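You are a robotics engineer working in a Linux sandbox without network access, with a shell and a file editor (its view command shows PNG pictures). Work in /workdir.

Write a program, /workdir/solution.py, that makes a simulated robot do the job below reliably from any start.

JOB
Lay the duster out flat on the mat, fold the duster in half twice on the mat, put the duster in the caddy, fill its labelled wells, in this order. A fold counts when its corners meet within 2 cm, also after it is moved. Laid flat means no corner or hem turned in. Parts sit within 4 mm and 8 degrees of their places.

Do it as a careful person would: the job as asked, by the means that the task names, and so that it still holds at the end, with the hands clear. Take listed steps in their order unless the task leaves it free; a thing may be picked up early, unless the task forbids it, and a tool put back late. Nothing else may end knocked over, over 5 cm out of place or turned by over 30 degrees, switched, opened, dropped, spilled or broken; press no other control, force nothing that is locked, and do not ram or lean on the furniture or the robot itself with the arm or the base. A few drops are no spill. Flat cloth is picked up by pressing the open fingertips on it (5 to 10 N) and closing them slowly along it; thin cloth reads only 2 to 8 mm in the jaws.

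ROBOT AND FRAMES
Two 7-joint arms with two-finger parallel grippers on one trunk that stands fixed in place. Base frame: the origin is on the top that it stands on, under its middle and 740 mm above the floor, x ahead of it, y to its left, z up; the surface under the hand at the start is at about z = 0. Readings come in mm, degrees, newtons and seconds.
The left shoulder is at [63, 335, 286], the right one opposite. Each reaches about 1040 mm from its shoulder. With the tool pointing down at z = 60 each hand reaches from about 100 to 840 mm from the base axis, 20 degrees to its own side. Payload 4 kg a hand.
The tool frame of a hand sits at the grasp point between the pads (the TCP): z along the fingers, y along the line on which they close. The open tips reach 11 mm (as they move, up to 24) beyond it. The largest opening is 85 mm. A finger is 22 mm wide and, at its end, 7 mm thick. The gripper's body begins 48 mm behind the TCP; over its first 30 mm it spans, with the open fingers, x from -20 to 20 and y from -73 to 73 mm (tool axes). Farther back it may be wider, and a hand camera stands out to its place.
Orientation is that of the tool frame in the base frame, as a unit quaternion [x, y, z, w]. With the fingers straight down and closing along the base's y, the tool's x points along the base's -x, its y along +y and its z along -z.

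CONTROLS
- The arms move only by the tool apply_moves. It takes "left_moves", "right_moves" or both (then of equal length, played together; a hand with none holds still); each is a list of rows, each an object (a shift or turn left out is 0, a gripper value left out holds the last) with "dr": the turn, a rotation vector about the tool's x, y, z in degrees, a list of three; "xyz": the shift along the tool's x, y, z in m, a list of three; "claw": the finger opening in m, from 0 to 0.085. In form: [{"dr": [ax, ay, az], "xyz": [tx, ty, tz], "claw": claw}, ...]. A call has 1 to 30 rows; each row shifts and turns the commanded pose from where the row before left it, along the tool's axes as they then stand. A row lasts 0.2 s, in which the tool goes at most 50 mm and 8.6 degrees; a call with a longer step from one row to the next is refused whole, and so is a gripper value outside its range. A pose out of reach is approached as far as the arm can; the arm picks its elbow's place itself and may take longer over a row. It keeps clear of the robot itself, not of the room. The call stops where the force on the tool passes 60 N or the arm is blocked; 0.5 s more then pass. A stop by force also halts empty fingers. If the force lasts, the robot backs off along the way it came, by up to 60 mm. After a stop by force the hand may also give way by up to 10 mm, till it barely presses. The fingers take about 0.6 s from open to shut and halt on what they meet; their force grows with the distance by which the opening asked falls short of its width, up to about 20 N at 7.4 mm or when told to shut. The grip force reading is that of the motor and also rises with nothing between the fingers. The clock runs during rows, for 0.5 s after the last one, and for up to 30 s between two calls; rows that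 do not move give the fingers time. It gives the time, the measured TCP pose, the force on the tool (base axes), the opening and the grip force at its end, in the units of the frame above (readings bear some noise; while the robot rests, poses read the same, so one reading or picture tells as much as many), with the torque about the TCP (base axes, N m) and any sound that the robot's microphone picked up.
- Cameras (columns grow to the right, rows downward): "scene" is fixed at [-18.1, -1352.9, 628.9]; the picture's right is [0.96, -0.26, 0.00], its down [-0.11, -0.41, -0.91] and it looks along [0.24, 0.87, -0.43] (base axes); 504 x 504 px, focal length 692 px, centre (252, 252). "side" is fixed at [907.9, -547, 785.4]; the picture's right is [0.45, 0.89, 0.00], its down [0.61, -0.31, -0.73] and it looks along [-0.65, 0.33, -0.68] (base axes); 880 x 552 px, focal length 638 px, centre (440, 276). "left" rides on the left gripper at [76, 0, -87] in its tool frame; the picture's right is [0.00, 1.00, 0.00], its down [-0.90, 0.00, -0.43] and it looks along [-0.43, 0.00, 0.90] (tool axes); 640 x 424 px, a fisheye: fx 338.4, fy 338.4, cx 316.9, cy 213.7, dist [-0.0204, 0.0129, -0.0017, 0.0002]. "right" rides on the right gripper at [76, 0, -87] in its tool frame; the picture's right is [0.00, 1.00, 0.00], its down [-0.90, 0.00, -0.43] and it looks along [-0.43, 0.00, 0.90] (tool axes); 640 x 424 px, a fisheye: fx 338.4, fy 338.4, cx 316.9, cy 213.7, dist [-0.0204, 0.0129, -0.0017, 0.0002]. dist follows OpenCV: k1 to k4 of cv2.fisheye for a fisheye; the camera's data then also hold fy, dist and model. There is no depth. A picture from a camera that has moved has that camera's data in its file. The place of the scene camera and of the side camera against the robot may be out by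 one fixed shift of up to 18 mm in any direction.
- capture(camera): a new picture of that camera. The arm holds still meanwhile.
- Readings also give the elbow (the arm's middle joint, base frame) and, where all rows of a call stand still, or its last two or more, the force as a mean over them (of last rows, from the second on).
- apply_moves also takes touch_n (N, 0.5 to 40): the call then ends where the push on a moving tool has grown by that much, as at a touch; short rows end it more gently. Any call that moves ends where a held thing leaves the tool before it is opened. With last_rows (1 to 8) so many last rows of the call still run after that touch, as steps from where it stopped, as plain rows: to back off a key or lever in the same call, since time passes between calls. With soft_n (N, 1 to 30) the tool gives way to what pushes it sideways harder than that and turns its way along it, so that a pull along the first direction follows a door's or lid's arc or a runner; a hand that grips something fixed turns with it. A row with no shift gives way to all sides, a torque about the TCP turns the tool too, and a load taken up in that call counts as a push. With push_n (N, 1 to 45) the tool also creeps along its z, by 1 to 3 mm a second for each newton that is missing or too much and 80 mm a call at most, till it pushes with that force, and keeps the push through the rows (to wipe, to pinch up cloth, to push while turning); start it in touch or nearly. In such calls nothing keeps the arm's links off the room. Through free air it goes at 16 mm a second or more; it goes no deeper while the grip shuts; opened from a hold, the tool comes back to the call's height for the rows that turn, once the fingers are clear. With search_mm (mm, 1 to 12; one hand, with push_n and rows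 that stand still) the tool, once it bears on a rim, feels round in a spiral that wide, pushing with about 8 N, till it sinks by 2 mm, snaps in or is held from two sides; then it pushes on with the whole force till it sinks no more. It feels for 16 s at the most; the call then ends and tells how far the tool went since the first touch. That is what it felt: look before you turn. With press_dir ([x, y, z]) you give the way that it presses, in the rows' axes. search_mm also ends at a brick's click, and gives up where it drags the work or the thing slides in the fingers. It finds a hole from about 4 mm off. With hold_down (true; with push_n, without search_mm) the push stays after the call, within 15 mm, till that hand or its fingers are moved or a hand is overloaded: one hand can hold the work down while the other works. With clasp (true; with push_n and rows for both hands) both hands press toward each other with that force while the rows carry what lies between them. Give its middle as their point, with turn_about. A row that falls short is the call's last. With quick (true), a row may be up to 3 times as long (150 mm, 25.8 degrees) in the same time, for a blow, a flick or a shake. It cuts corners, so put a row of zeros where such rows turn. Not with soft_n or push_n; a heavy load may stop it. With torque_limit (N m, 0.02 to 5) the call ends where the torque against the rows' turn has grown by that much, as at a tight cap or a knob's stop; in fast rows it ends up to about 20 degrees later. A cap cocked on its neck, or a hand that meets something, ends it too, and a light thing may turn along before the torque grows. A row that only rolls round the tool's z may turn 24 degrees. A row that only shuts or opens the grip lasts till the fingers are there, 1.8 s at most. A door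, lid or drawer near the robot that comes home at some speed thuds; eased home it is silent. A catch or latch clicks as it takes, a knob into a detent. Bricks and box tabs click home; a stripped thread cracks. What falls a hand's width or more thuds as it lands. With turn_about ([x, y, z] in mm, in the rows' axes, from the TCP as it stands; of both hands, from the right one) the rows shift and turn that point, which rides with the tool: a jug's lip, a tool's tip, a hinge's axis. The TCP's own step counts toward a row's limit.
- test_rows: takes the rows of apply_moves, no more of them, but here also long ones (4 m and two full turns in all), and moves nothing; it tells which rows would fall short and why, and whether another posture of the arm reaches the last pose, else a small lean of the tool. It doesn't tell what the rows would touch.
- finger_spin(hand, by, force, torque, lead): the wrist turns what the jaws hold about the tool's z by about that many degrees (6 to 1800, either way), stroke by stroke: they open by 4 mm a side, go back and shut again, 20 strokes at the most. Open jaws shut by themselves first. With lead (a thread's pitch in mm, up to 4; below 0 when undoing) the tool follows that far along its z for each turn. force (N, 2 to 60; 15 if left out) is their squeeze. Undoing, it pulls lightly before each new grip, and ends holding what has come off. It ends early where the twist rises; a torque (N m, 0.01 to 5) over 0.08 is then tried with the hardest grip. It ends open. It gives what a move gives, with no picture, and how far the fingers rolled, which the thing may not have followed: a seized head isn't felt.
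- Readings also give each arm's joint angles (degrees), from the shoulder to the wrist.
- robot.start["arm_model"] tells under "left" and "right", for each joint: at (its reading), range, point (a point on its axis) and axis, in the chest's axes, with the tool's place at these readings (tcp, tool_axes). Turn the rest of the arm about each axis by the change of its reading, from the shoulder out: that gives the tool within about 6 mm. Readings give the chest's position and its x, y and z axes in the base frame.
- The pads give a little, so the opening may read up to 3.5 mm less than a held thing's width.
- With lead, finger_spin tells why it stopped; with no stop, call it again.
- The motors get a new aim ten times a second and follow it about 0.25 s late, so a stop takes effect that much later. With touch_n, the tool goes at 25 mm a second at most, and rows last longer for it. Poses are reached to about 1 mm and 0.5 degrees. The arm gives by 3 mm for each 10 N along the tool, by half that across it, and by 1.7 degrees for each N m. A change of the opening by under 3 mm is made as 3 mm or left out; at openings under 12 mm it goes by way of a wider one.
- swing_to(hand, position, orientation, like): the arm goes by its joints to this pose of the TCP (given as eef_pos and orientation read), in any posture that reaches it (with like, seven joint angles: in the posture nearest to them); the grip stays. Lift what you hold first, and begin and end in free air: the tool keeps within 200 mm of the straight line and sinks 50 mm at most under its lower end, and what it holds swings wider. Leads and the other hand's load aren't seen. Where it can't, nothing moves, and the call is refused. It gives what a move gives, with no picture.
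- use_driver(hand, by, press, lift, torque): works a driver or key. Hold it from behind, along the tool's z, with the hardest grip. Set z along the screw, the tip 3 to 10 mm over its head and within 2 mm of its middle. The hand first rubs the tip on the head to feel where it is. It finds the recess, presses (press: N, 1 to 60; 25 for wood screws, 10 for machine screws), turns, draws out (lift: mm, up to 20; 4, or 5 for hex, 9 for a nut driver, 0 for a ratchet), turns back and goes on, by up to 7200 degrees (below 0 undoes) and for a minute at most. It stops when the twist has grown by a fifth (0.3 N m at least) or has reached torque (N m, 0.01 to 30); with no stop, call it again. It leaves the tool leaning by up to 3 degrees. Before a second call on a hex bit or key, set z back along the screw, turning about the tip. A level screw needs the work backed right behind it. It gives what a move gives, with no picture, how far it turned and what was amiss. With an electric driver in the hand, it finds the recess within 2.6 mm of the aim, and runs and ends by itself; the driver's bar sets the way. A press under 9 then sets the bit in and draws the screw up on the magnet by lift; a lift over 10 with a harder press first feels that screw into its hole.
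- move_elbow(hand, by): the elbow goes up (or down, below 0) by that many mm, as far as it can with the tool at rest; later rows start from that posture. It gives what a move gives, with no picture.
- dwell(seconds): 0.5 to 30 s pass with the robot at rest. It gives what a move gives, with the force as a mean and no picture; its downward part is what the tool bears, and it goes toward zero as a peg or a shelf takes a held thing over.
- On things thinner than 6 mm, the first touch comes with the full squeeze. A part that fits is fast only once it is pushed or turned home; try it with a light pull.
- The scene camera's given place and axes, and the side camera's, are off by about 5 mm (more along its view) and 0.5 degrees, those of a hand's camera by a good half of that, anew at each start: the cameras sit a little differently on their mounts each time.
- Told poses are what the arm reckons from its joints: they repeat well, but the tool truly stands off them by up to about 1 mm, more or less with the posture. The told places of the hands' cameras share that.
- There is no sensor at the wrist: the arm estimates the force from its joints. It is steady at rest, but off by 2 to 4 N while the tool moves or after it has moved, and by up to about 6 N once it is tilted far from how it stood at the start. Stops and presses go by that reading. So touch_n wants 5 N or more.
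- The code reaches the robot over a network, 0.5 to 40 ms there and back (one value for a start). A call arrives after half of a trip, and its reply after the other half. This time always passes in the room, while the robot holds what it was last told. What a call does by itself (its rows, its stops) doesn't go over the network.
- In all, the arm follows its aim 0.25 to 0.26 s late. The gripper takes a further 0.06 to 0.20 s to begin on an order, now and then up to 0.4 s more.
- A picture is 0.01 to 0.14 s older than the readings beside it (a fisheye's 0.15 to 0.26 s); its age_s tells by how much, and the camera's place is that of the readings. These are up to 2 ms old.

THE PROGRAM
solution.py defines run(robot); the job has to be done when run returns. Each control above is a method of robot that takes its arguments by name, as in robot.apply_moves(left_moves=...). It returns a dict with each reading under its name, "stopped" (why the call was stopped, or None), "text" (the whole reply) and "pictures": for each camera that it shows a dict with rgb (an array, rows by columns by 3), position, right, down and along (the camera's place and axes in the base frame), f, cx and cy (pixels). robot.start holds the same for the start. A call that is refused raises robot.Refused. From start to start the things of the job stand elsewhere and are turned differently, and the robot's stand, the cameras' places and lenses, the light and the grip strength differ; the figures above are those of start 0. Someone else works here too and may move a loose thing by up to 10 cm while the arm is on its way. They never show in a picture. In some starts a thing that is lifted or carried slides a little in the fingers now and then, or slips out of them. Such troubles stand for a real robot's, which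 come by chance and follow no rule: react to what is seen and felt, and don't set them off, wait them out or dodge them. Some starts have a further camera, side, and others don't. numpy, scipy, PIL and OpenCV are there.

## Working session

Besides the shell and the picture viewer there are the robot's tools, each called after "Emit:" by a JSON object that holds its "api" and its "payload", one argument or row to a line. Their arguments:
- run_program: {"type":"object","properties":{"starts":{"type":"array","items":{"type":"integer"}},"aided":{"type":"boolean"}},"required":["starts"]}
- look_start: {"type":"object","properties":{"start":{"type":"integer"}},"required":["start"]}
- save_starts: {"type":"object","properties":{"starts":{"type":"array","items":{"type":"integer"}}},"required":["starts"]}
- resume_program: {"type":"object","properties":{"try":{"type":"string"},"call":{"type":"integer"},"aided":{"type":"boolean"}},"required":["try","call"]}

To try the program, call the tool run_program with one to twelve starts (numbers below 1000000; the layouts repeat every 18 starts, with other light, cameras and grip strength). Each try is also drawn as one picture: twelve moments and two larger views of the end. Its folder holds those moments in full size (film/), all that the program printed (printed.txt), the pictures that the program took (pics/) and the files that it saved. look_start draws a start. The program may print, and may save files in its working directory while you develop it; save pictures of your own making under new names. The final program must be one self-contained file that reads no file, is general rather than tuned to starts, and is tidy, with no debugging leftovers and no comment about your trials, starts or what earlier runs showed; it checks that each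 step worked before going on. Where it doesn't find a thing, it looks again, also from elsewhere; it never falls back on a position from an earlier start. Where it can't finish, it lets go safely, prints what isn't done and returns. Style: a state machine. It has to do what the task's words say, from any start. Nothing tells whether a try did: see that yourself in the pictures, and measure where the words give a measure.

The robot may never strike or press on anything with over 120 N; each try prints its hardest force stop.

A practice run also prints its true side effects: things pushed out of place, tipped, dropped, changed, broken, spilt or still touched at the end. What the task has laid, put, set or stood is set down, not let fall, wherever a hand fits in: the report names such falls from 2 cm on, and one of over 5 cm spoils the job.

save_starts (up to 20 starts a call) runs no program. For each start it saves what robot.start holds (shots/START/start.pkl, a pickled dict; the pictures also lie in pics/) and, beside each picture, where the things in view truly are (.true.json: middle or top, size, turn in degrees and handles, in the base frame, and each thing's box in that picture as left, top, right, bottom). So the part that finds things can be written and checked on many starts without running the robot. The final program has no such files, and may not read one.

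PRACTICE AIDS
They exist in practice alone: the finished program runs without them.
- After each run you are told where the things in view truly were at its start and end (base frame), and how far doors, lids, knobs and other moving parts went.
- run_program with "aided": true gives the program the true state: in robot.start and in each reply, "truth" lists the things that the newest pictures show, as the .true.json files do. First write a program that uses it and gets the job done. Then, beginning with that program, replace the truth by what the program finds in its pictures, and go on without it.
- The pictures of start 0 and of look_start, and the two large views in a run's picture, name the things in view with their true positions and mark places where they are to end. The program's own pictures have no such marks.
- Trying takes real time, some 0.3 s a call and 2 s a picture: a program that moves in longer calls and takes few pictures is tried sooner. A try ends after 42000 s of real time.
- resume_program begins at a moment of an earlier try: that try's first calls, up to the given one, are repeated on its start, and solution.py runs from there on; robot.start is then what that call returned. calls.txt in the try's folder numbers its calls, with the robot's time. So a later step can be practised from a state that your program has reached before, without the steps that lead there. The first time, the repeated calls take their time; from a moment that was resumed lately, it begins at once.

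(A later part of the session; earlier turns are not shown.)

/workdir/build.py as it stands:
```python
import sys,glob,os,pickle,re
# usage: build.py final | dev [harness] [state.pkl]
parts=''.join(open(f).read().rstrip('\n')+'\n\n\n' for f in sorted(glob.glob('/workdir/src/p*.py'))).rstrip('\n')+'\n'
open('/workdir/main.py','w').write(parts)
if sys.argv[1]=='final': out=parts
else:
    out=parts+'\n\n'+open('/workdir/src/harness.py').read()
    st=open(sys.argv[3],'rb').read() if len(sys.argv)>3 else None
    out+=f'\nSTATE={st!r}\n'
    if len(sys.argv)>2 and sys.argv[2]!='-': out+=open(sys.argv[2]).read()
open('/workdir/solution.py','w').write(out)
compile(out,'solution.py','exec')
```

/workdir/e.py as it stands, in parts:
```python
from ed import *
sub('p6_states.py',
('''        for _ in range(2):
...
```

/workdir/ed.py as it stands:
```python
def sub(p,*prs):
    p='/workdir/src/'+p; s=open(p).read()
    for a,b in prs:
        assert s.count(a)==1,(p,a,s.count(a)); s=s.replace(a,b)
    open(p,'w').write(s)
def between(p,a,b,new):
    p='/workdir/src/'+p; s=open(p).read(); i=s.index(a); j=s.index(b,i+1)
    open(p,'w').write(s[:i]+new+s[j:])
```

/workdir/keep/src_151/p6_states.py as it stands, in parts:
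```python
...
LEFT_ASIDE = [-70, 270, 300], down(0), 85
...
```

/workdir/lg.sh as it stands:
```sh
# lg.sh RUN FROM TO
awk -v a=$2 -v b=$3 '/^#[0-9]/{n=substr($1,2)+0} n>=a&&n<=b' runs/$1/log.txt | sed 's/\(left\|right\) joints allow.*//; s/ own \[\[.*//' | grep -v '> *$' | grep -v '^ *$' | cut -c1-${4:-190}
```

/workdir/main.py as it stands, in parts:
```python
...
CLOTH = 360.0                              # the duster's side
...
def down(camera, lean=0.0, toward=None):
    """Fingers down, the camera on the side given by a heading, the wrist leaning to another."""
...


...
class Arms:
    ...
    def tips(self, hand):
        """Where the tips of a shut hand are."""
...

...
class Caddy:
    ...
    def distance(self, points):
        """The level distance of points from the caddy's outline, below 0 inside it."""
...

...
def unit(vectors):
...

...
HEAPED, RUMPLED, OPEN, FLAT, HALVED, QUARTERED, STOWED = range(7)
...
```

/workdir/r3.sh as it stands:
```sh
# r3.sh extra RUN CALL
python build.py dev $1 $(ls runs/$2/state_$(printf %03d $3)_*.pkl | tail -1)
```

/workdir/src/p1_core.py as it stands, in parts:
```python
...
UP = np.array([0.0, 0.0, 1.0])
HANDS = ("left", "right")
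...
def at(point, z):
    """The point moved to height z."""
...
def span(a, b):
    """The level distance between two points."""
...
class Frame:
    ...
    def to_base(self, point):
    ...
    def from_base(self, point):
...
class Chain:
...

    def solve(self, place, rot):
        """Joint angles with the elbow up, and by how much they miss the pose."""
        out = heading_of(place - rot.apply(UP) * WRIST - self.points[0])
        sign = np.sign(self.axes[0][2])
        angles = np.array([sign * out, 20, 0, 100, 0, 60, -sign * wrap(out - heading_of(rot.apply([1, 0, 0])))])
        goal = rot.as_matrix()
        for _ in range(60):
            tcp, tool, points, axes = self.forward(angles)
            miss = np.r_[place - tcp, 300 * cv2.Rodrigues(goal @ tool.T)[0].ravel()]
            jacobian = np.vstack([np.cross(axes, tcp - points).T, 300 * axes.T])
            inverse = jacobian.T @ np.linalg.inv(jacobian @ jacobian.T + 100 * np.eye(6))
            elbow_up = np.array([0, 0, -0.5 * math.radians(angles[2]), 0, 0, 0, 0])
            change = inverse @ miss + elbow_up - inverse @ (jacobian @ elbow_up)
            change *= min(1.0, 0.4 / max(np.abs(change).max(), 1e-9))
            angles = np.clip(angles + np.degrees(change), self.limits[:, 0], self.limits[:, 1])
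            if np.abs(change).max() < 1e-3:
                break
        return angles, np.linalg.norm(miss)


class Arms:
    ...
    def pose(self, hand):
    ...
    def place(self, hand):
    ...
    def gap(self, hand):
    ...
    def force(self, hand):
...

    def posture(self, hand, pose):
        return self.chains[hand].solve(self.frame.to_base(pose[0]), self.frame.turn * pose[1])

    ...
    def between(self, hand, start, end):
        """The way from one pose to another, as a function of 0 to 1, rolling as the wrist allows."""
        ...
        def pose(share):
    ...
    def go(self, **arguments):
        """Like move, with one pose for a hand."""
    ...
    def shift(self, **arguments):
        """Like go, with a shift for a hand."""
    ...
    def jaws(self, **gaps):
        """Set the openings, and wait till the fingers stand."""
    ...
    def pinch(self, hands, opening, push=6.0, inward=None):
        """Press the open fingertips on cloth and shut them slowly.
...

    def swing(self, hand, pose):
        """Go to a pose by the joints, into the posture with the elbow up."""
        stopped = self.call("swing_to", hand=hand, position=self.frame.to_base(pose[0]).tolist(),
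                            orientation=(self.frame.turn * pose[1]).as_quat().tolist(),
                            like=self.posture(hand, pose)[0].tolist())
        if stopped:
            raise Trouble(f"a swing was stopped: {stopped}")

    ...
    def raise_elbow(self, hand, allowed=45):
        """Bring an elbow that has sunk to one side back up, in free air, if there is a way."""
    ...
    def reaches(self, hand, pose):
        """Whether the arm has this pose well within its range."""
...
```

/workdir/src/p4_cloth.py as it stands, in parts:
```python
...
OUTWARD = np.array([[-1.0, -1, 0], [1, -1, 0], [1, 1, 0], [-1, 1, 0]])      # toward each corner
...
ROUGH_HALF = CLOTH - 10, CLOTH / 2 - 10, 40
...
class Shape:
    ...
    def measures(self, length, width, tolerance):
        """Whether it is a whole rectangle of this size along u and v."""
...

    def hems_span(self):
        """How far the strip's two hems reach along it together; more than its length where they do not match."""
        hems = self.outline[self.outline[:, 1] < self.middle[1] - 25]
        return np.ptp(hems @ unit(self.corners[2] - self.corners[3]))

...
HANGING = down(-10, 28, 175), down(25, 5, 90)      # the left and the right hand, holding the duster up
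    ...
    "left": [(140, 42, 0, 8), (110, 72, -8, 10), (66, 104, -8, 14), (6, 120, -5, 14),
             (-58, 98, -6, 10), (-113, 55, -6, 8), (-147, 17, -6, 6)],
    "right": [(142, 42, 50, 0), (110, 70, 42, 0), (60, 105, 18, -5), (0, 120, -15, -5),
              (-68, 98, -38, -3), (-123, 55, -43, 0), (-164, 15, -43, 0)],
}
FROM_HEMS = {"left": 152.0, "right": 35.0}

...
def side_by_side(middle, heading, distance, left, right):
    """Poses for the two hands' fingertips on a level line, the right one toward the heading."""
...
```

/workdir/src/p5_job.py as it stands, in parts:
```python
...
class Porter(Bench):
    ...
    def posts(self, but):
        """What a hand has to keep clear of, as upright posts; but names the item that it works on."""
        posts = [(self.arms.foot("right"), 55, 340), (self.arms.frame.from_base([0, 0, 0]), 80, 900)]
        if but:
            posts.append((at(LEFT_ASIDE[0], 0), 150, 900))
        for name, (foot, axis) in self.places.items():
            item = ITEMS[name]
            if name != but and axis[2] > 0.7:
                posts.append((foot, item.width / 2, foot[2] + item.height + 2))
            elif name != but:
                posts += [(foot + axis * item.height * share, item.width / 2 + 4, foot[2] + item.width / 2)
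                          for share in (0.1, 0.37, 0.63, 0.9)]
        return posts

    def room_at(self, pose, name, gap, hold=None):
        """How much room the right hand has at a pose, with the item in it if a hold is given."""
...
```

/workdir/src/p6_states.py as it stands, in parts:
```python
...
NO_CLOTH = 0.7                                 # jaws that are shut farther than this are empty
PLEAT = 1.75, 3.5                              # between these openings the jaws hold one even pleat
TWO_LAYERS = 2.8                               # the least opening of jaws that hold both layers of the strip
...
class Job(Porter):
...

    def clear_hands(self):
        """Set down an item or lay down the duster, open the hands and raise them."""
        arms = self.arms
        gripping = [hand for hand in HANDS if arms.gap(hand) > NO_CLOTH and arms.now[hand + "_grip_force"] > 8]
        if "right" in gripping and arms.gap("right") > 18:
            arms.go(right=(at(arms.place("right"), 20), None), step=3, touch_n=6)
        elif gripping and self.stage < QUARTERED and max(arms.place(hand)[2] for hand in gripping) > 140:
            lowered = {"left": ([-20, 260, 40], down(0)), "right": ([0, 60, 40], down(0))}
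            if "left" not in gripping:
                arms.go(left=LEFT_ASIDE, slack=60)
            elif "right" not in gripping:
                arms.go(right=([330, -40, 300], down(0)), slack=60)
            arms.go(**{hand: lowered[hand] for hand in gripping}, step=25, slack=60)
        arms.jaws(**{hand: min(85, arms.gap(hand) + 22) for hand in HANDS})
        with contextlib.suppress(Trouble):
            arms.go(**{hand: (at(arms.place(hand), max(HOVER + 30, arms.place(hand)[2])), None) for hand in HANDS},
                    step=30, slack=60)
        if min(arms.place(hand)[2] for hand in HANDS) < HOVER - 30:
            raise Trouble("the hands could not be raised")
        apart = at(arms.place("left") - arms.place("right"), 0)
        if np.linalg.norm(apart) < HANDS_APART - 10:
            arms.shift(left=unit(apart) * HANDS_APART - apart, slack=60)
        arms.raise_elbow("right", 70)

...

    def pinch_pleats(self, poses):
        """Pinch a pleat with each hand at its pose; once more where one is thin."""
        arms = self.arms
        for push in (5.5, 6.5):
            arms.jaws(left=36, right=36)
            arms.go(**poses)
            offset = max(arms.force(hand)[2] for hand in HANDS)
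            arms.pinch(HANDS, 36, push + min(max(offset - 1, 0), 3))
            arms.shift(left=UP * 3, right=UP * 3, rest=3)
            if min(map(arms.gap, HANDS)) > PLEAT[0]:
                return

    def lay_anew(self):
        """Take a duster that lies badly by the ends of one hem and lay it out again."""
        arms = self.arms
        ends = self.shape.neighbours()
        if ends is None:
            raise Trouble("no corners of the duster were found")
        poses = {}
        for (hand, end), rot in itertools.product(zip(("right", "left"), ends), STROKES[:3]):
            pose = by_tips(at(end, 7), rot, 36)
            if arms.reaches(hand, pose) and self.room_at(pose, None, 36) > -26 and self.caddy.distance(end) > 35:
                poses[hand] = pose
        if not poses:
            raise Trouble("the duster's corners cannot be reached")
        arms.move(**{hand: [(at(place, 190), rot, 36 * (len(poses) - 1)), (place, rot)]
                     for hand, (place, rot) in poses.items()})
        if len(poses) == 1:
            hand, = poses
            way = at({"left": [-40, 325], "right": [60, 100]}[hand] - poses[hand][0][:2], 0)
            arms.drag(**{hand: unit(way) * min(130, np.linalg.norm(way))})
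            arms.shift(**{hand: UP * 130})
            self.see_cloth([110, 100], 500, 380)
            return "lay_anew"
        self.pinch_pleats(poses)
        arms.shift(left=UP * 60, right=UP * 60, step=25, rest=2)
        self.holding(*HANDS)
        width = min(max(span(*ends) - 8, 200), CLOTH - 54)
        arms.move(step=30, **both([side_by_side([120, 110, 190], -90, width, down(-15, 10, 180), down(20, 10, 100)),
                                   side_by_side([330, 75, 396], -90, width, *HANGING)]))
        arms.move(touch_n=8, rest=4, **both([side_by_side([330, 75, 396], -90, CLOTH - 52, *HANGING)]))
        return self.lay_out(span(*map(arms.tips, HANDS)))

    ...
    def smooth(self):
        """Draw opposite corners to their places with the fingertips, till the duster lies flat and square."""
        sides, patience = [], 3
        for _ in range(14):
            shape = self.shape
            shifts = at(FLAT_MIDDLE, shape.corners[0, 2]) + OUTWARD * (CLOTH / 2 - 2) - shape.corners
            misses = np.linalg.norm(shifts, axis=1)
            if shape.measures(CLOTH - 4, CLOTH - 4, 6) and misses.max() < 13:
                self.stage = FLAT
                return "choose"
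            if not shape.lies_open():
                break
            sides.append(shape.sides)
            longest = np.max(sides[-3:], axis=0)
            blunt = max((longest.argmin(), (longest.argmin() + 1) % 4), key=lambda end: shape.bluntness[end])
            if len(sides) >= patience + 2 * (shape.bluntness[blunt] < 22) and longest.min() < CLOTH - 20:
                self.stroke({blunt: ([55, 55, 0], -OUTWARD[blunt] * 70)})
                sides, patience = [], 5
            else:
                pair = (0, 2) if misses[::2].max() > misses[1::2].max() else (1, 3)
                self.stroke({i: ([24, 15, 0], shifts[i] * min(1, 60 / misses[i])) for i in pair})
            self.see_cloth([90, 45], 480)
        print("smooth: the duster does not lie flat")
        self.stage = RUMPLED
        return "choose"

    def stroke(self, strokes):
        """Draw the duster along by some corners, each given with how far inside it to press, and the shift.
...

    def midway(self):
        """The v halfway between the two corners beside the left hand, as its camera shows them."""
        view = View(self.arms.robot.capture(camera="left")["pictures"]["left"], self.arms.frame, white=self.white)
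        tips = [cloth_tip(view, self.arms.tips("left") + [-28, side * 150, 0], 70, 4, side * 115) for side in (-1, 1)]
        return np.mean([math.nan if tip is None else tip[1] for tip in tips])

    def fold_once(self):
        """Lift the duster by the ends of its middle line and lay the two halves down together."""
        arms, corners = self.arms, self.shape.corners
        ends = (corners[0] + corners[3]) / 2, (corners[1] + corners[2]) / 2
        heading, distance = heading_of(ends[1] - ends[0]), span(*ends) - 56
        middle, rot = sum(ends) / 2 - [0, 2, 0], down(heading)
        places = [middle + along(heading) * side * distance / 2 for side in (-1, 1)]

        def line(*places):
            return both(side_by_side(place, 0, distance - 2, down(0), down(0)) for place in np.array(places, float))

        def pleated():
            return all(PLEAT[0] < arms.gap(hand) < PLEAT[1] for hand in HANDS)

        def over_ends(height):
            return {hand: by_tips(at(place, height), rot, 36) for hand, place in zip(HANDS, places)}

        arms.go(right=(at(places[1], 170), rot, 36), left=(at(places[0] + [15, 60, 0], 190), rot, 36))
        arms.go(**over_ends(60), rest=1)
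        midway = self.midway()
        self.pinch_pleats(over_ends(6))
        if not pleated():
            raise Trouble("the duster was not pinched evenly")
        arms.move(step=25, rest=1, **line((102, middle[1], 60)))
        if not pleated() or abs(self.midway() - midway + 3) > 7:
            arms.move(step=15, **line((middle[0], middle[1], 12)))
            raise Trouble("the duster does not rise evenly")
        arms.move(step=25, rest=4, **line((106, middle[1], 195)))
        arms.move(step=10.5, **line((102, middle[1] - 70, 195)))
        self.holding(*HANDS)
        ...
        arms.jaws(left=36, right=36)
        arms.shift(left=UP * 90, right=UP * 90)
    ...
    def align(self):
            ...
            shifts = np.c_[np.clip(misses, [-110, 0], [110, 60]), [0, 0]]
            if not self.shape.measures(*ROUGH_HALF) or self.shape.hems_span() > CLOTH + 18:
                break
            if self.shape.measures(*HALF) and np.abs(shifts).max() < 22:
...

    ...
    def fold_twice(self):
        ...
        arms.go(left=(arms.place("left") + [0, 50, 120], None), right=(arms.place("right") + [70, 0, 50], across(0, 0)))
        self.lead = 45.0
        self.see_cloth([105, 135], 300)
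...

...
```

```bash
cd /workdir; cp -r src keep/src_167; cat > e1.py <<'EOF'
from ed import *
sub('p5_job.py',("""        self.lead = 45.0 ""","""        self.aim = 0.0              # how far beside the duster's middle line to pinch it
        self.lead = 45.0 """))
sub('p6_states.py',
("""        sides, patience = [], 3
        for _ in range(14):""","""        sides, rolled = [], []
        for _ in range(20):"""),
("""            blunt = max((longest.argmin(), (longest.argmin() + 1) % 4), key=lambda end: shape.bluntness[end])
            if len(sides) >= patience + 2 * (shape.bluntness[blunt] < 22) and longest.min() < CLOTH - 20:
                self.stroke({blunt: ([55, 55, 0], -OUTWARD[blunt] * 70)})
                sides, patience = [], 5
""","""            blunt = max((longest.argmin(), (longest.argmin() + 1) % 4),
                        key=lambda end: (-rolled.count(end), max(shape.bluntness[end], 20), OUTWARD[end] @ [2, 1, 0]))
            if len(sides) >= (5 if rolled or shape.bluntness[blunt] < 22 else 3) and longest.min() < CLOTH - 20:
                self.stroke({blunt: ([55, 55, 0], -OUTWARD[blunt] * 70)})
                sides, rolled = [], [*rolled, blunt]
"""),
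("""    def midway(self):
        \"\"\"The v halfway between the two corners beside the left hand, as its camera shows them.\"\"\"""",
"""    def skew(self):
        \"\"\"How far the two corners beside the left hand lie to one side, as its camera shows them.\"\"\""""),
("""        return np.mean([math.nan if tip is None else tip[1] for tip in tips])""",
"""        return math.nan if any(tip is None for tip in tips) else (tips[0] @ [-1, 1, 0] + tips[1] @ [1, 1, 0]) / 2"""),
("sum(ends) / 2 - [0, 2, 0], down(heading)","sum(ends) / 2 + [0, self.aim, 0], down(heading)"),
("        midway = self.midway()\n","        skew = self.skew()\n"),
("""        if not pleated() or abs(self.midway() - midway + 3) > 7:
""","""        skew = np.nan_to_num(self.skew() - skew)
        if not pleated() or not -8 < skew < 4.5:
            self.aim = np.clip(self.aim + skew / 3, -2.5, 2.5)
"""),
("""            if not self.shape.measures(*ROUGH_HALF) or self.shape.hems_span() > CLOTH + 18:
""","""            if not self.shape.measures(*ROUGH_HALF) or self.shape.hems_differ():
"""),
)
sub('p4_cloth.py',
("""    def hems_span(self):
        \"\"\"How far the strip's two hems reach along it together; more than its length where they do not match.\"\"\"
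""","""    def hems_differ(self):
        \"\"\"Whether the strip is too long or too large for two layers that match.\"\"\"
"""),
("""        return np.ptp(hems @ unit(self.corners[2] - self.corners[3]))""",
"""        return np.ptp(hems @ unit(self.corners[2] - self.corners[3])) > CLOTH + 17 or self.area > 0.508 * CLOTH ** 2"""))
EOF
python e1.py; python res.py 165 167 | cut -c1-220; cat f6.py | head -30
```

```text
165_start75 wells 4 <fold_once#91 the duster was not pinched evenly> <fold_once#124 the duster does not rise evenly> mat A[-13, 59] [[-3,9,1],[1,4,4],[9,1,-2]] 14/15 end [[-5,9,1],[1,7,4],[7,3,-2]] 14/14
165_start76 wells 4 mat A[-13, 59] [[0,-2,2],[1,1,6],[10,5,-1]] 12/13 end [[3,1,1],[7,3,5],[12,-1,-2]] 11/12
165_start78 wells 4 mat A[-16, 72] [[3,2,3],[12,4,6],[11,8,-1]] 13/14 end [[3,13,2],[17,17,5],[8,5,-2]] 24/25
165_start79 wells 4 mat A[-20, 62] [[7,-5,1],[7,-3,4],[24,25,0]] 34/34 end [[4,2,2],[14,2,5],[6,8,-1]] 14/15
165_start80 wells 4 mat A[-11, 63] [[2,-3,3],[6,1,6],[12,8,0]] 15/15 end [[4,1,2],[12,5,4],[12,4,-2]] 13/14
165_start81 wells 4 mat A[-14, 61] [[9,-8,3],[8,-1,5],[8,7,-2]] 15/16 end [[7,-6,0],[11,-2,3],[9,6,-2]] 13/13
165_start82 wells 4 mat A[-12, 59] [[5,-4,1],[4,-5,2],[9,3,-2]] 10/10 end [[5,1,2],[7,0,4],[9,0,-2]] 9/9
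165_start83 wells 4 mat A[-8, 58] [[-3,-2,2],[2,4,4],[6,8,-3]] 13/14 end [[0,-2,1],[11,2,4],[7,6,-4]] 11/12
165_start84 wells 4 <park#26 the polish is not in the hand> <park#42 row 18 (right hand): the held thing left the> mat A[-11, 54] [[-1,-1,1],[3,3,4],[5,12,-2]] 15/15 end [[1,-1,1],[9,1,4],[6,8,-2]] 10/11
165_start85 wells 4 mat A[-15, 57] [[2,-3,1],[4,-3,3],[10,7,-2]] 13/13 end [[3,-3,1],[10,-3,4],[9,6,-2]] 11/11
165_start86 wells 4 mat A[-6, 52] [[2,0,1],[2,-5,3],[7,7,-2]] 12/13 end [[1,3,2],[8,3,4],[9,2,-2]] 9/9
165_start87 wells 4 <park#27 row 12 (right hand): the held thing left the> <park#58 row 11 (right hand): the held thing left the> mat A[-13, 58] [[-3,3,0],[0,6,4],[9,8,-2]] 13/13 end [[-3,6,1],[5,8,5],[8,1,-2]] 12/12
167_start72 wells 0 mat A[-11, 60] [[0,-4,1],[5,-4,3],[8,9,-1]] 16/16 end [[3,-3,1],[12,-3,4],[7,9,-1]] 13/13
167_start75 wells 0 mat A[-7, 54] [[-1,-1,1],[1,-2,3],[9,8,-2]] 13/13 end [[0,0,2],[7,3,4],[7,10,-2]] 12/12
167_start78 wells 0 lay_anew#155 lay_anew#161 <lay_anew#161 a move fell short of its pose> <smooth#181 row 1 (right hand): the arm was blocked (han> <recover#186 the hands could not be raised> lay_anew#232 lay_anew#238 e
167_start79 wells 0 <fold_twice#105 the second fold is not even> lay_anew#142 <lay_anew#142 row 7 (left hand): the arm was blocked (uppe> <recover#152 row 3 (left hand): the arm was blocked (uppe> <recover#168 row 4 (lef
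167_start80 wells 0 mat A[-9, 60] [[2,-3,1],[5,-7,2],[8,8,-2]] 15/16 end [[3,-4,0],[13,-5,2],[8,7,-3]] 14/14
167_start88 wells 0 mat A[-8, 58] [[4,-6,1],[9,-9,4],[12,16,1]] 25/25 end [[9,-4,2],[19,-3,6],[8,11,-1]] 19/20
167_start89 wells 0 <park#11 the polish is not in the hand> mat A[-10, 64] [[1,-2,1],[3,-2,3],[8,6,-2]] 11/11 end [[1,3,2],[9,1,4],[9,0,-2]] 10/10
167_start90 wells 0 <fold_once#89 the duster does not rise evenly> mat A[-11, 64] [[-2,7,3],[0,11,5],[14,11,0]] 17/17 end [[-2,5,2],[1,8,5],[13,3,-1]] 16/16
167_start91 wells 0 <park#11 row 4 (right hand): the force on the tool pa> <park#31 row 7 (right hand): the held thing left the > mat A[-14, 61] [[0,0,1],[4,1,3],[8,8,-2]] 12/12 end [[2,3,2],[10,3,4],[9,3,-2]] 10/11
167_start92 wells 0 mat A[-1, 55] [[-5,4,0],[-5,13,2],[5,9,-2]] 13/14 end [[-3,10,1],[5,17,3],[7,4,-2]] 18/19
167_start93 wells 0 mat A[-10, 66] [[-3,2,1],[2,0,7],[13,-4,0]] 17/17 end [[-3,2,2],[2,4,6],[10,1,0]] 13/14
167_start94 wells 0 mat A[-6, 62] [[0,-6,2],[5,-5,4],[8,7,-3]] 15/16 end [[2,-1,2],[9,-1,4],[9,1,-2]] 10/11
exec(open('f2.py').read().split("    p=[r")[0]+'''
    p=[r for r in rows if 70<float(r['l'][3].split()[2])<95 and float(r['l'][5])<12 and 'c' in r]
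    if not p: continue
    k=p[-1]['c']; vl=float(p[-1]['l'][3].split()[1]); vr=float(p[-1]['r'][3].split()[1])
    print(d[5:].replace('start',''),'mid',f([(k[0,1]+k[3,1])/2-vl,(k[1,1]+k[2,1])/2-vr]),'wid',f([k[3,1]-k[0,1],k[2,1]-k[1,1]]),'shear',f([k[0,0]-k[3,0],k[1,0]-k[2,0]]),'A-D',f((c[0]-c[3])[:2]),'B-C',f((c[1]-c[2])[:2]))
''')
```

```bash
cd /workdir; cat x7.py; cat x8.py; ls runs | tail -8; sh lg.sh 167_start79 142 156 200
```

```text
# redo the first fold once or twice
STOP='fold_twice'; NOREC=False
_al=Job.align; _n=[0]
def _align(self):
    _n[0]+=1
    if _n[0]<=2: self.stage=RUMPLED; return 'choose'
    return _al(self)
Job.align=_align
@guarded
def run(robot):
    job,arms=resume(robot,97)
    d0=span(arms.place('left'),arms.place('right'))
    def line(dd,*places,rot=down(0)): return both(side_by_side(p,0,d0+dd,rot,rot) for p in np.array(places,float))
    P=(106,39.5,195)
    arms.move(step=25,rest=1,**line(0,P))
    for dd in (-12,0,3,0):
        log('dd',dd); arms.move(rest=2,**line(dd,P))
    log('shake'); arms.move(rest=2,step=50,**line(0,(106,39.5,243),P,(106,39.5,243),P))
    for a in (25,0,-25,0):
        log('lean',a); arms.move(rest=2,**line(0,P,rot=down(0,a,90)))
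167_start92
167_start93
167_start94
168_start79
169_start79
170_start79
171_start79
172_start79
#142 t=291.6 sw r [ 88.   78.6 257.7] F=[1.4 0.8 0.7] gap=85.1 J=[ 51 -10  -3 127   2  50 -10] 
   cloth [[2, 58], [178, 47], [164, 245], [0, 234]] sides [175.8 198.9 164.  176.6] area 0.265 blunt [42.4 12.7 18.4 29.7]
== lay_anew after call 142 rt=633 cpu=16
#143 t=295.4 ap l [ 17.9 205.7  30.2] F=[0.3 0.1 4.5] gap=36.1 J=[ 47  36 -11 121  17  24 -26] 
#143 t=295.4 ap r [153.6  70.3  29.9] F=[-0.   0.3  1.9] gap=36.7 J=[ 40  30   1 139  -1  11 -82] 
#144 t=296.4 ap l [ 17.8 205.6  30.3] F=[ 0.2 -0.2  4.8] gap=36.1 J=[ 47  36 -11 122  17  24 -27] 
#144 t=296.4 ap r [153.6  70.4  30.2] F=[0.3 0.4 1.3] gap=36.4 J=[ 40  30   1 139  -1  11 -82] 
#145 t=297.1 ap l [ 18.5 205.8  30.1] F=[-1.1 -0.8  4.9] gap=36.1 J=[ 47  36 -11 121  17  24 -26] 
#145 t=297.1 ap r [152.4  70.6  30.3] F=[1.5 0.2 1.1] gap=36.4 J=[ 40  30   1 140  -2  10 -82] 
#146 t=304.8 ap l [ 19.3 204.4  30.9] F=[-1.1  0.5  8.7] gap=7.3 J=[ 46  36 -12 121  17  24 -26] 
#146 t=304.8 ap r [152.2  71.9  29.5] F=[-0.4  1.4  8.4] gap=2.5 J=[ 39  30   1 140  -2   9 -82] 
#147 t=306.1 ap l [ 18.6 205.   32. ] F=[-0.4  0.4  2.5] gap=3.6 J=[ 47  36 -11 121  17  24 -26] 
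#147 t=306.1 ap r [152.6  71.7  30.3] F=[0.3 2.  2.8] gap=2.5 J=[ 39  30   1 140  -2  10 -82] 
#148 t=307.6 ap l [ 18.5 205.3  91.3] F=[ 0.  -0.7  0.5] gap=3.1 J=[ 44  28 -16 119  13  35 -23] 
#148 t=307.6 ap r [152.3  71.   89.4] F=[1.6 2.5 0.7] gap=2.0 J=[ 41  19   2 137  -2  24 -82] 
#149 t=311.4 ap l [315.4 169.1 422.6] F=[-2.  -7.6 -2.3] gap=3.6 J=[ 45  31 -20  51  15  72  -6] 
#149 t=311.4 ap r [327.3 -20.2 421.4] F=[0.4 8.3 0.7] gap=2.5 J=[ 25  -5  23  90   5  98 -22] 
#150 t=312.8 ap l [314.7 168.8 423.4] F=[-3.  -7.5  0.3] gap=3.6 J=[ 45  31 -20  51  14  72  -4] stopped in row 1 (right hand): the force on the tool changed by as much as was asked; the commanded pos
#150 t=312.8 ap r [327.8 -28.1 421.9] F=[2.1 7.6 0.8] gap=2.0 J=[ 25  -6  23  91   5  98 -21] stopped in row 1 (right hand): the force on the tool changed by as much as was asked; the commanded pose n
#151 t=318.6 ap l [291.3 161.6 351.7] F=[ 0.  -2.3 -0.7] gap=3.6 J=[ 25  49 -82  63  65  83 -34] stopped in row 7 (left hand): the arm was blocked (upper arm on something outside); the commanded pose 
#151 t=318.6 ap r [299.8 -22.3 351.4] F=[0.8 3.1 1. ] gap=2.0 J=[-12  -4 -18 103   5  87 -24] stopped in row 7 (left hand): the arm was blocked (upper arm on something outside); the commanded pose is 
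#152 t=319.6 ap l [315.6 169.5 389.1] F=[-2.3 -4.6 -1.5] gap=3.6 J=[ 27  48 -82  54  65  85 -27] 
#152 t=319.6 ap r [328.  -21.7 387.8] F=[0.5 4.7 0.1] gap=2.0 J=[-15  -4 -13  95   3  92 -18] 
!! TROUBLE a move was stopped: stopped in row 7 (left hand): the arm was blocked (upper arm on something outside); the commanded pose is now the measured one
== recover after call 152 rt=750 cpu=17
#153 t=320.5 ap l [301.5 168.4 376.1] F=[-1.5 -3.5 -1.4] gap=3.6 J=[ 25  49 -83  60  65  84 -30] stopped in row 3 (left hand): the arm was blocked (upper arm on something outside); the commanded pose 
#153 t=320.5 ap r [315.  -18.7 374.2] F=[1.7 3.  0.1] gap=2.0 J=[-14  -5 -14  99   2  89 -21] stopped in row 3 (left hand): the arm was blocked (upper arm on something outside); the commanded pose is 
#154 t=321.3 ap l [315.7 169.1 389.2] F=[-1.3 -4.9 -1.8] gap=3.6 J=[ 27  49 -82  54  65  85 -27] 
#154 t=321.3 ap r [328.7 -20.9 388. ] F=[ 0.3  5.9 -0.7] gap=2.0 J=[-15  -4 -13  95   3  92 -18] 
!! TROUBLE a move was stopped: stopped in row 3 (left hand): the arm was blocked (upper arm on something outside); the commanded pose is now the measured one
== recover after call 154 rt=756 cpu=17
#155 t=322.4 ap l [298.7 170.6 371.6] F=[ 0.6 -2.3 -0.5] gap=3.1 J=[ 25  48 -82  60  64  84 -30] stopped in row 3 (left hand): the arm was blocked (upper arm on something outside); the commanded pose 
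#155 t=322.4 ap r [311.1 -16.6 371.4] F=[ 1.1  4.  -1.1] gap=2.0 J=[-14  -5 -14  99   2  89 -22] stopped in row 3 (left hand): the arm was blocked (upper arm on something outside); the commanded pose 
#156 t=323.3 ap l [315.5 168.3 389.4] F=[-2.5 -2.5 -1.9] gap=3.1 J=[ 27  49 -82  54  64  85 -27] 
#156 t=323.3 ap r [329.7 -20.6 387. ] F=[1.6 4.5 0.8] gap=2.0 J=[-15  -4 -13  95   3  91 -18] 
!! TROUBLE a move was stopped: stopped in row 3 (left hand): the arm was blocked (upper arm on something outside); the commanded pose is now the measured one
== recover after call 156 rt=764 cpu=17
```

```bash
cd /workdir; cat > e2.py <<'EOF'
from ed import *
sub('p1_core.py',
("""    def solve(self, place, rot):
        \"\"\"Joint angles with the elbow up, and by how much they miss the pose.\"\"\"""",
"""    def solve(self, place, rot, swivel):
        \"\"\"Joint angles with the elbow up or swivelled from there, and by how much they miss the pose.\"\"\""""),
("-0.5 * math.radians(angles[2])","-0.5 * math.radians(angles[2] - swivel)"),
("""    def posture(self, hand, pose):
        return self.chains[hand].solve(self.frame.to_base(pose[0]), self.frame.turn * pose[1])""",
"""    def posture(self, hand, pose, swivel=0.0):
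        return self.chains[hand].solve(self.frame.to_base(pose[0]), self.frame.turn * pose[1], swivel)"""),
("    def swing(self, hand, pose):","    def swing(self, hand, pose, swivel=0.0):"),
("like=self.posture(hand, pose)[0]","like=self.posture(hand, pose, swivel)[0]"))
sub('p4_cloth.py',
("(-147, 17, -6, 6)","(-145.5, 17, -6, 6)"),("(-164, 15, -43, 0)","(-162.5, 15, -43, 0)"),
('{"left": 152.0, "right": 35.0}','{"left": 153.5, "right": 36.5}'))
between('p6_states.py','    def clear_hands(self):','        arms.jaws(**{hand: min(85','''    def put_down(self):
        """Lower what the hands hold till it rests on something."""
        arms = self.arms
        gripping = [hand for hand in HANDS if arms.gap(hand) > NO_CLOTH and arms.now[hand + "_grip_force"] > 8]
        if "right" in gripping and arms.gap("right") > 18:
            arms.go(right=(at(arms.place("right"), 20), None), step=3, touch_n=6)
        elif gripping and self.stage < QUARTERED and max(arms.place(hand)[2] for hand in gripping) > 140:
            lowered = {"left": ([-20, 260, 40], down(0)), "right": ([0, 60, 40], down(0))}
            if "left" not in gripping:
                arms.go(left=LEFT_ASIDE, slack=60)
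            elif "right" not in gripping:
                arms.go(right=([330, -40, 300], down(0)), slack=60)
            arms.go(**{hand: lowered[hand] for hand in gripping}, step=25, slack=60)

    def clear_hands(self):
        """Set down an item or lay down the duster, open the hands and raise them."""
        arms = self.arms
        for _ in range(3):
            try:
                self.put_down()
                break
            except Trouble:
                for hand in HANDS:
                    arms.raise_elbow(hand)
''')
sub('p6_states.py',
("""    def pinch_pleats(self, poses):
        \"\"\"Pinch a pleat with each hand at its pose; once more where one is thin.\"\"\"
        arms = self.arms
        for push in (5.5, 6.5):
            arms.jaws(left=36, right=36)
            arms.go(**poses)
            offset = max(arms.force(hand)[2] for hand in HANDS)
            arms.pinch(HANDS, 36, push + min(max(offset - 1, 0), 3))
            arms.shift(left=UP * 3, right=UP * 3, rest=3)
            if min(map(arms.gap, HANDS)) > PLEAT[0]:
                return
""","""    def pinch_pleats(self, poses, opening, push):
        \"\"\"Pinch a pleat with each of the hands at its pose, and ease off.\"\"\"
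        arms = self.arms
        arms.jaws(**dict.fromkeys(poses, opening))
        arms.go(**poses)
        offset = max(arms.force(hand)[2] for hand in poses)
        arms.pinch(poses, opening, push + min(max(offset - 1, 0), 3))
        arms.shift(**dict.fromkeys(poses, UP * 3), rest=3)

    def pinch_top_layer(self, hand, pose):
        \"\"\"Pinch from a wider or a narrower opening till the jaws hold one layer, as far as that can be done.\"\"\"
        opening = 33
        for _ in range(5):
            self.pinch_pleats({hand: pose}, opening, 5.5)
            if PLEAT[0] < self.arms.gap(hand) <= TWO_LAYERS:
                return
            opening += 3 if self.arms.gap(hand) < TWO_LAYERS else -4
"""),
("""        self.pinch_pleats(poses)
""","""        for hand, pose in poses.items():
            self.pinch_top_layer(hand, pose)
"""),
("""                                   side_by_side([330, 75, 396], -90, width, *HANGING)]))
""","""                                   side_by_side([330, 75, 396], -90, width - 20, *HANGING)]))
        arms.swing("left", arms.pose("left"), 10)
"""),
("""        self.pinch_pleats(over_ends(6))
""","""        self.pinch_pleats(over_ends(6), 36, 5.5)
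        if min(map(arms.gap, HANDS)) <= PLEAT[0]:
            self.pinch_pleats(over_ends(6), 36, 6.5)
"""),
)
EOF
python e2.py; grep -n "def between" -A8 ed.py; sed -n '/def clear_hands/,/raise_elbow("right", 70)/p' src/p6_states.py; ls runs/167_start9[0-4]/state*align*; grep -n "def room" -A22 src/p3_items.py
```

```text
6:def between(p,a,b,new):
7-    p='/workdir/src/'+p; s=open(p).read(); i=s.index(a); j=s.index(b,i+1)
8-    open(p,'w').write(s[:i]+new+s[j:])
    def clear_hands(self):
        """Set down an item or lay down the duster, open the hands and raise them."""
        arms = self.arms
        for _ in range(3):
            try:
                self.put_down()
                break
            except Trouble:
                for hand in HANDS:
                    arms.raise_elbow(hand)
        arms.jaws(**{hand: min(85, arms.gap(hand) + 22) for hand in HANDS})
        with contextlib.suppress(Trouble):
            arms.go(**{hand: (at(arms.place(hand), max(HOVER + 30, arms.place(hand)[2])), None) for hand in HANDS},
                    step=30, slack=60)
        if min(arms.place(hand)[2] for hand in HANDS) < HOVER - 30:
            raise Trouble("the hands could not be raised")
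        apart = at(arms.place("left") - arms.place("right"), 0)
        if np.linalg.norm(apart) < HANDS_APART - 10:
            arms.shift(left=unit(apart) * HANDS_APART - apart, slack=60)
        arms.raise_elbow("right", 70)
runs/167_start90/state_176_align.pkl
runs/167_start91/state_143_align.pkl
runs/167_start92/state_102_align.pkl
runs/167_start93/state_106_align.pkl
runs/167_start94/state_105_align.pkl
209:def room(points, posts, caddy, heap):
210-    """The least distance of points from upright posts (foot, radius, height), the caddy and the wall.
211-
212-    heap is how high the duster rises in the caddy's tray.
213-    """
214-    def outside(level, above):
215-        return np.where((level > 0) & (above > 0), np.hypot(level, above), np.maximum(level, above)).min()
216-
217-    heights = points[:, 2]
218-    gaps = [outside(np.linalg.norm((points - foot)[:, :2], axis=1) - radius, heights - height)
219-            for foot, radius, height in posts]
220-    in_tray = np.abs(caddy.local(points)[:, :2]).max(1) - Caddy.TRAY
221-    rim = np.maximum(caddy.distance(points), -in_tray)
222-    return min(*gaps, outside(rim, heights - Caddy.TOP), outside(in_tray, heights - heap),
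223-               WALL - points[:, 1].max())
```

```bash
cd /workdir; cat > e3.py <<'EOF'
from ed import *
sub('p6_states.py',
("""            if arms.reaches(hand, pose) and self.room_at(pose, None, 36) > -26 and self.caddy.distance(end) > 35:
""","""            clear = self.caddy.distance(end) > 35 and span(end, arms.trunk()) > 105
            if clear and arms.reaches(hand, pose) and self.room_at(pose, None, 36) > -26:
"""))
sub('p1_core.py',("""    def posture(self""","""    def trunk(self):
        return self.frame.from_base([0, 0, 0])

    def posture(self"""))
sub('p5_job.py',("self.arms.frame.from_base([0, 0, 0])","self.arms.trunk()"))
EOF
python e3.py; sh r3.sh x7.py 167_start92 102
```

```text
(no output)
```

Emit:
{"api": "resume_program", "payload": {
  "try": "167_start92",
  "call": 102,
  "aided": true
}}

```text
start 92: the program ran to its end; ended at 195 s after 3 calls; force stops 0; side effects: none; picture: runs/173_start92/film.png
truly, at the start (base frame, mm): duster middle [370.0, -532.0, 17.0], its own corners [[224.0, -544.0, 12.0], [368.0, -685.0, 5.0], [484.0, -574.0, 5.0], [354.0, -388.0, 5.0]], 35% lying open; mat top [110.0, -103.0, 2.0], turned 45.0 degrees; caddy top [368.0, -531.0, 4.0], turned 44.0 degrees; caddy middle [395.0, -504.0, 13.0], turned -46.0 degrees; tool oil dropper middle [241.0, -413.0, 54.0], turned 10.0 degrees; polish tin middle [388.0, -253.0, 23.0], turned 132.0 degrees; grease stick middle [215.0, -357.0, 40.0], turned 127.0 degrees; round brush middle [288.0, -325.0, 53.0], turned -67.0 degrees; deep twenty-four socket middle [584.0, -682.0, 33.0], turned -57.0 degrees; spark plug socket middle [641.0, -624.0, 32.0], turned -66.0 degrees; short thirty-two socket middle [524.0, -744.0, 19.0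], turned 151.0 degrees; drive adaptor middle [705.0, -565.0, 20.0], turned -58.0 degrees; tall socket extension middle [638.0, -740.0, 63.0], turned -75.0 degrees
truly, at the end (base frame, mm): duster middle [267.0, -71.0, 4.0], its own corners [[74.0, 1.0, 4.0], [326.0, -256.0, 2.0], [337.0, -255.0, 1.0], [85.0, 1.0, 3.0]], 53% lying open; mat top [110.0, -103.0, 2.0], turned 45.0 degrees; caddy top [367.0, -531.0, 4.0], turned 44.0 degrees; caddy middle [395.0, -504.0, 13.0], turned -46.0 degrees; tool oil dropper middle [650.0, -198.0, 54.0], turned 10.0 degrees; polish tin middle [717.0, -335.0, 23.0], turned 132.0 degrees; grease stick middle [601.0, -158.0, 40.0], turned -116.0 degrees; round brush middle [701.0, -250.0, 53.0], turned -82.0 degrees
The job is done.
```

```bash
cd /workdir; python build.py dev x7.py runs/167_start92/state_102_align.pkl
```

```text
(no output)
```

Emit:
{"api": "resume_program", "payload": {
  "try": "167_start92",
  "call": 102,
  "aided": true
}}

```text
start 92: the program ran to its end; ended at 678 s after 210 calls; force stops 0; side effects: none; picture: runs/174_start92/film.png
truly, at the start (base frame, mm): duster middle [370.0, -532.0, 17.0], its own corners [[224.0, -544.0, 12.0], [368.0, -685.0, 5.0], [484.0, -574.0, 5.0], [354.0, -388.0, 5.0]], 35% lying open; mat top [110.0, -103.0, 2.0], turned 45.0 degrees; caddy top [368.0, -531.0, 4.0], turned 44.0 degrees; caddy middle [395.0, -504.0, 13.0], turned -46.0 degrees; tool oil dropper middle [241.0, -413.0, 54.0], turned 10.0 degrees; polish tin middle [388.0, -253.0, 23.0], turned 132.0 degrees; grease stick middle [215.0, -357.0, 40.0], turned 127.0 degrees; round brush middle [288.0, -325.0, 53.0], turned -67.0 degrees; deep twenty-four socket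 middle [584.0, -682.0, 33.0], turned -57.0 degrees; spark plug socket middle [641.0, -624.0, 32.0], turned -66.0 degrees; short thirty-two socket middle [524.0, -744.0, 19.0], turned 151.0 degrees; drive adaptor middle [705.0, -565.0, 20.0], turned -58.0 degrees; tall socket extension middle [638.0, -740.0, 63.0], turned -75.0 degrees
truly, at the end (base frame, mm): duster middle [187.0, -132.0, 5.0], its own corners [[230.0, 78.0, 4.0], [416.0, -108.0, 8.0], [197.0, -381.0, 1.0], [88.0, -155.0, 5.0]], 80% lying open; mat top [110.0, -103.0, 2.0], turned 45.0 degrees; caddy top [367.0, -531.0, 4.0], turned 44.0 degrees; caddy middle [395.0, -504.0, 13.0], turned -46.0 degrees; tool oil dropper middle [650.0, -198.0, 54.0], turned 10.0 degrees; polish tin middle [717.0, -335.0, 23.0], turned 132.0 degrees; grease stick middle [601.0, -158.0, 40.0], turned -116.0 degrees; round brush middle [701.0, -250.0, 53.0], turned -82.0 degrees
smooth: a move fell short of its pose
smooth: a move fell short of its pose
smooth: a move fell short of its pose
smooth: a move fell short of its pose
smooth: a move fell short of its pose
smooth: the duster does not lie flat
smooth: a move fell short of its pose
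smooth: a move fell short of its pose
Not done: lay the duster flat, fold it once, fold it again, put it in the caddy, put the oil in its well, put the polish in its well, put the grease in its well, put the brush in its well.
```

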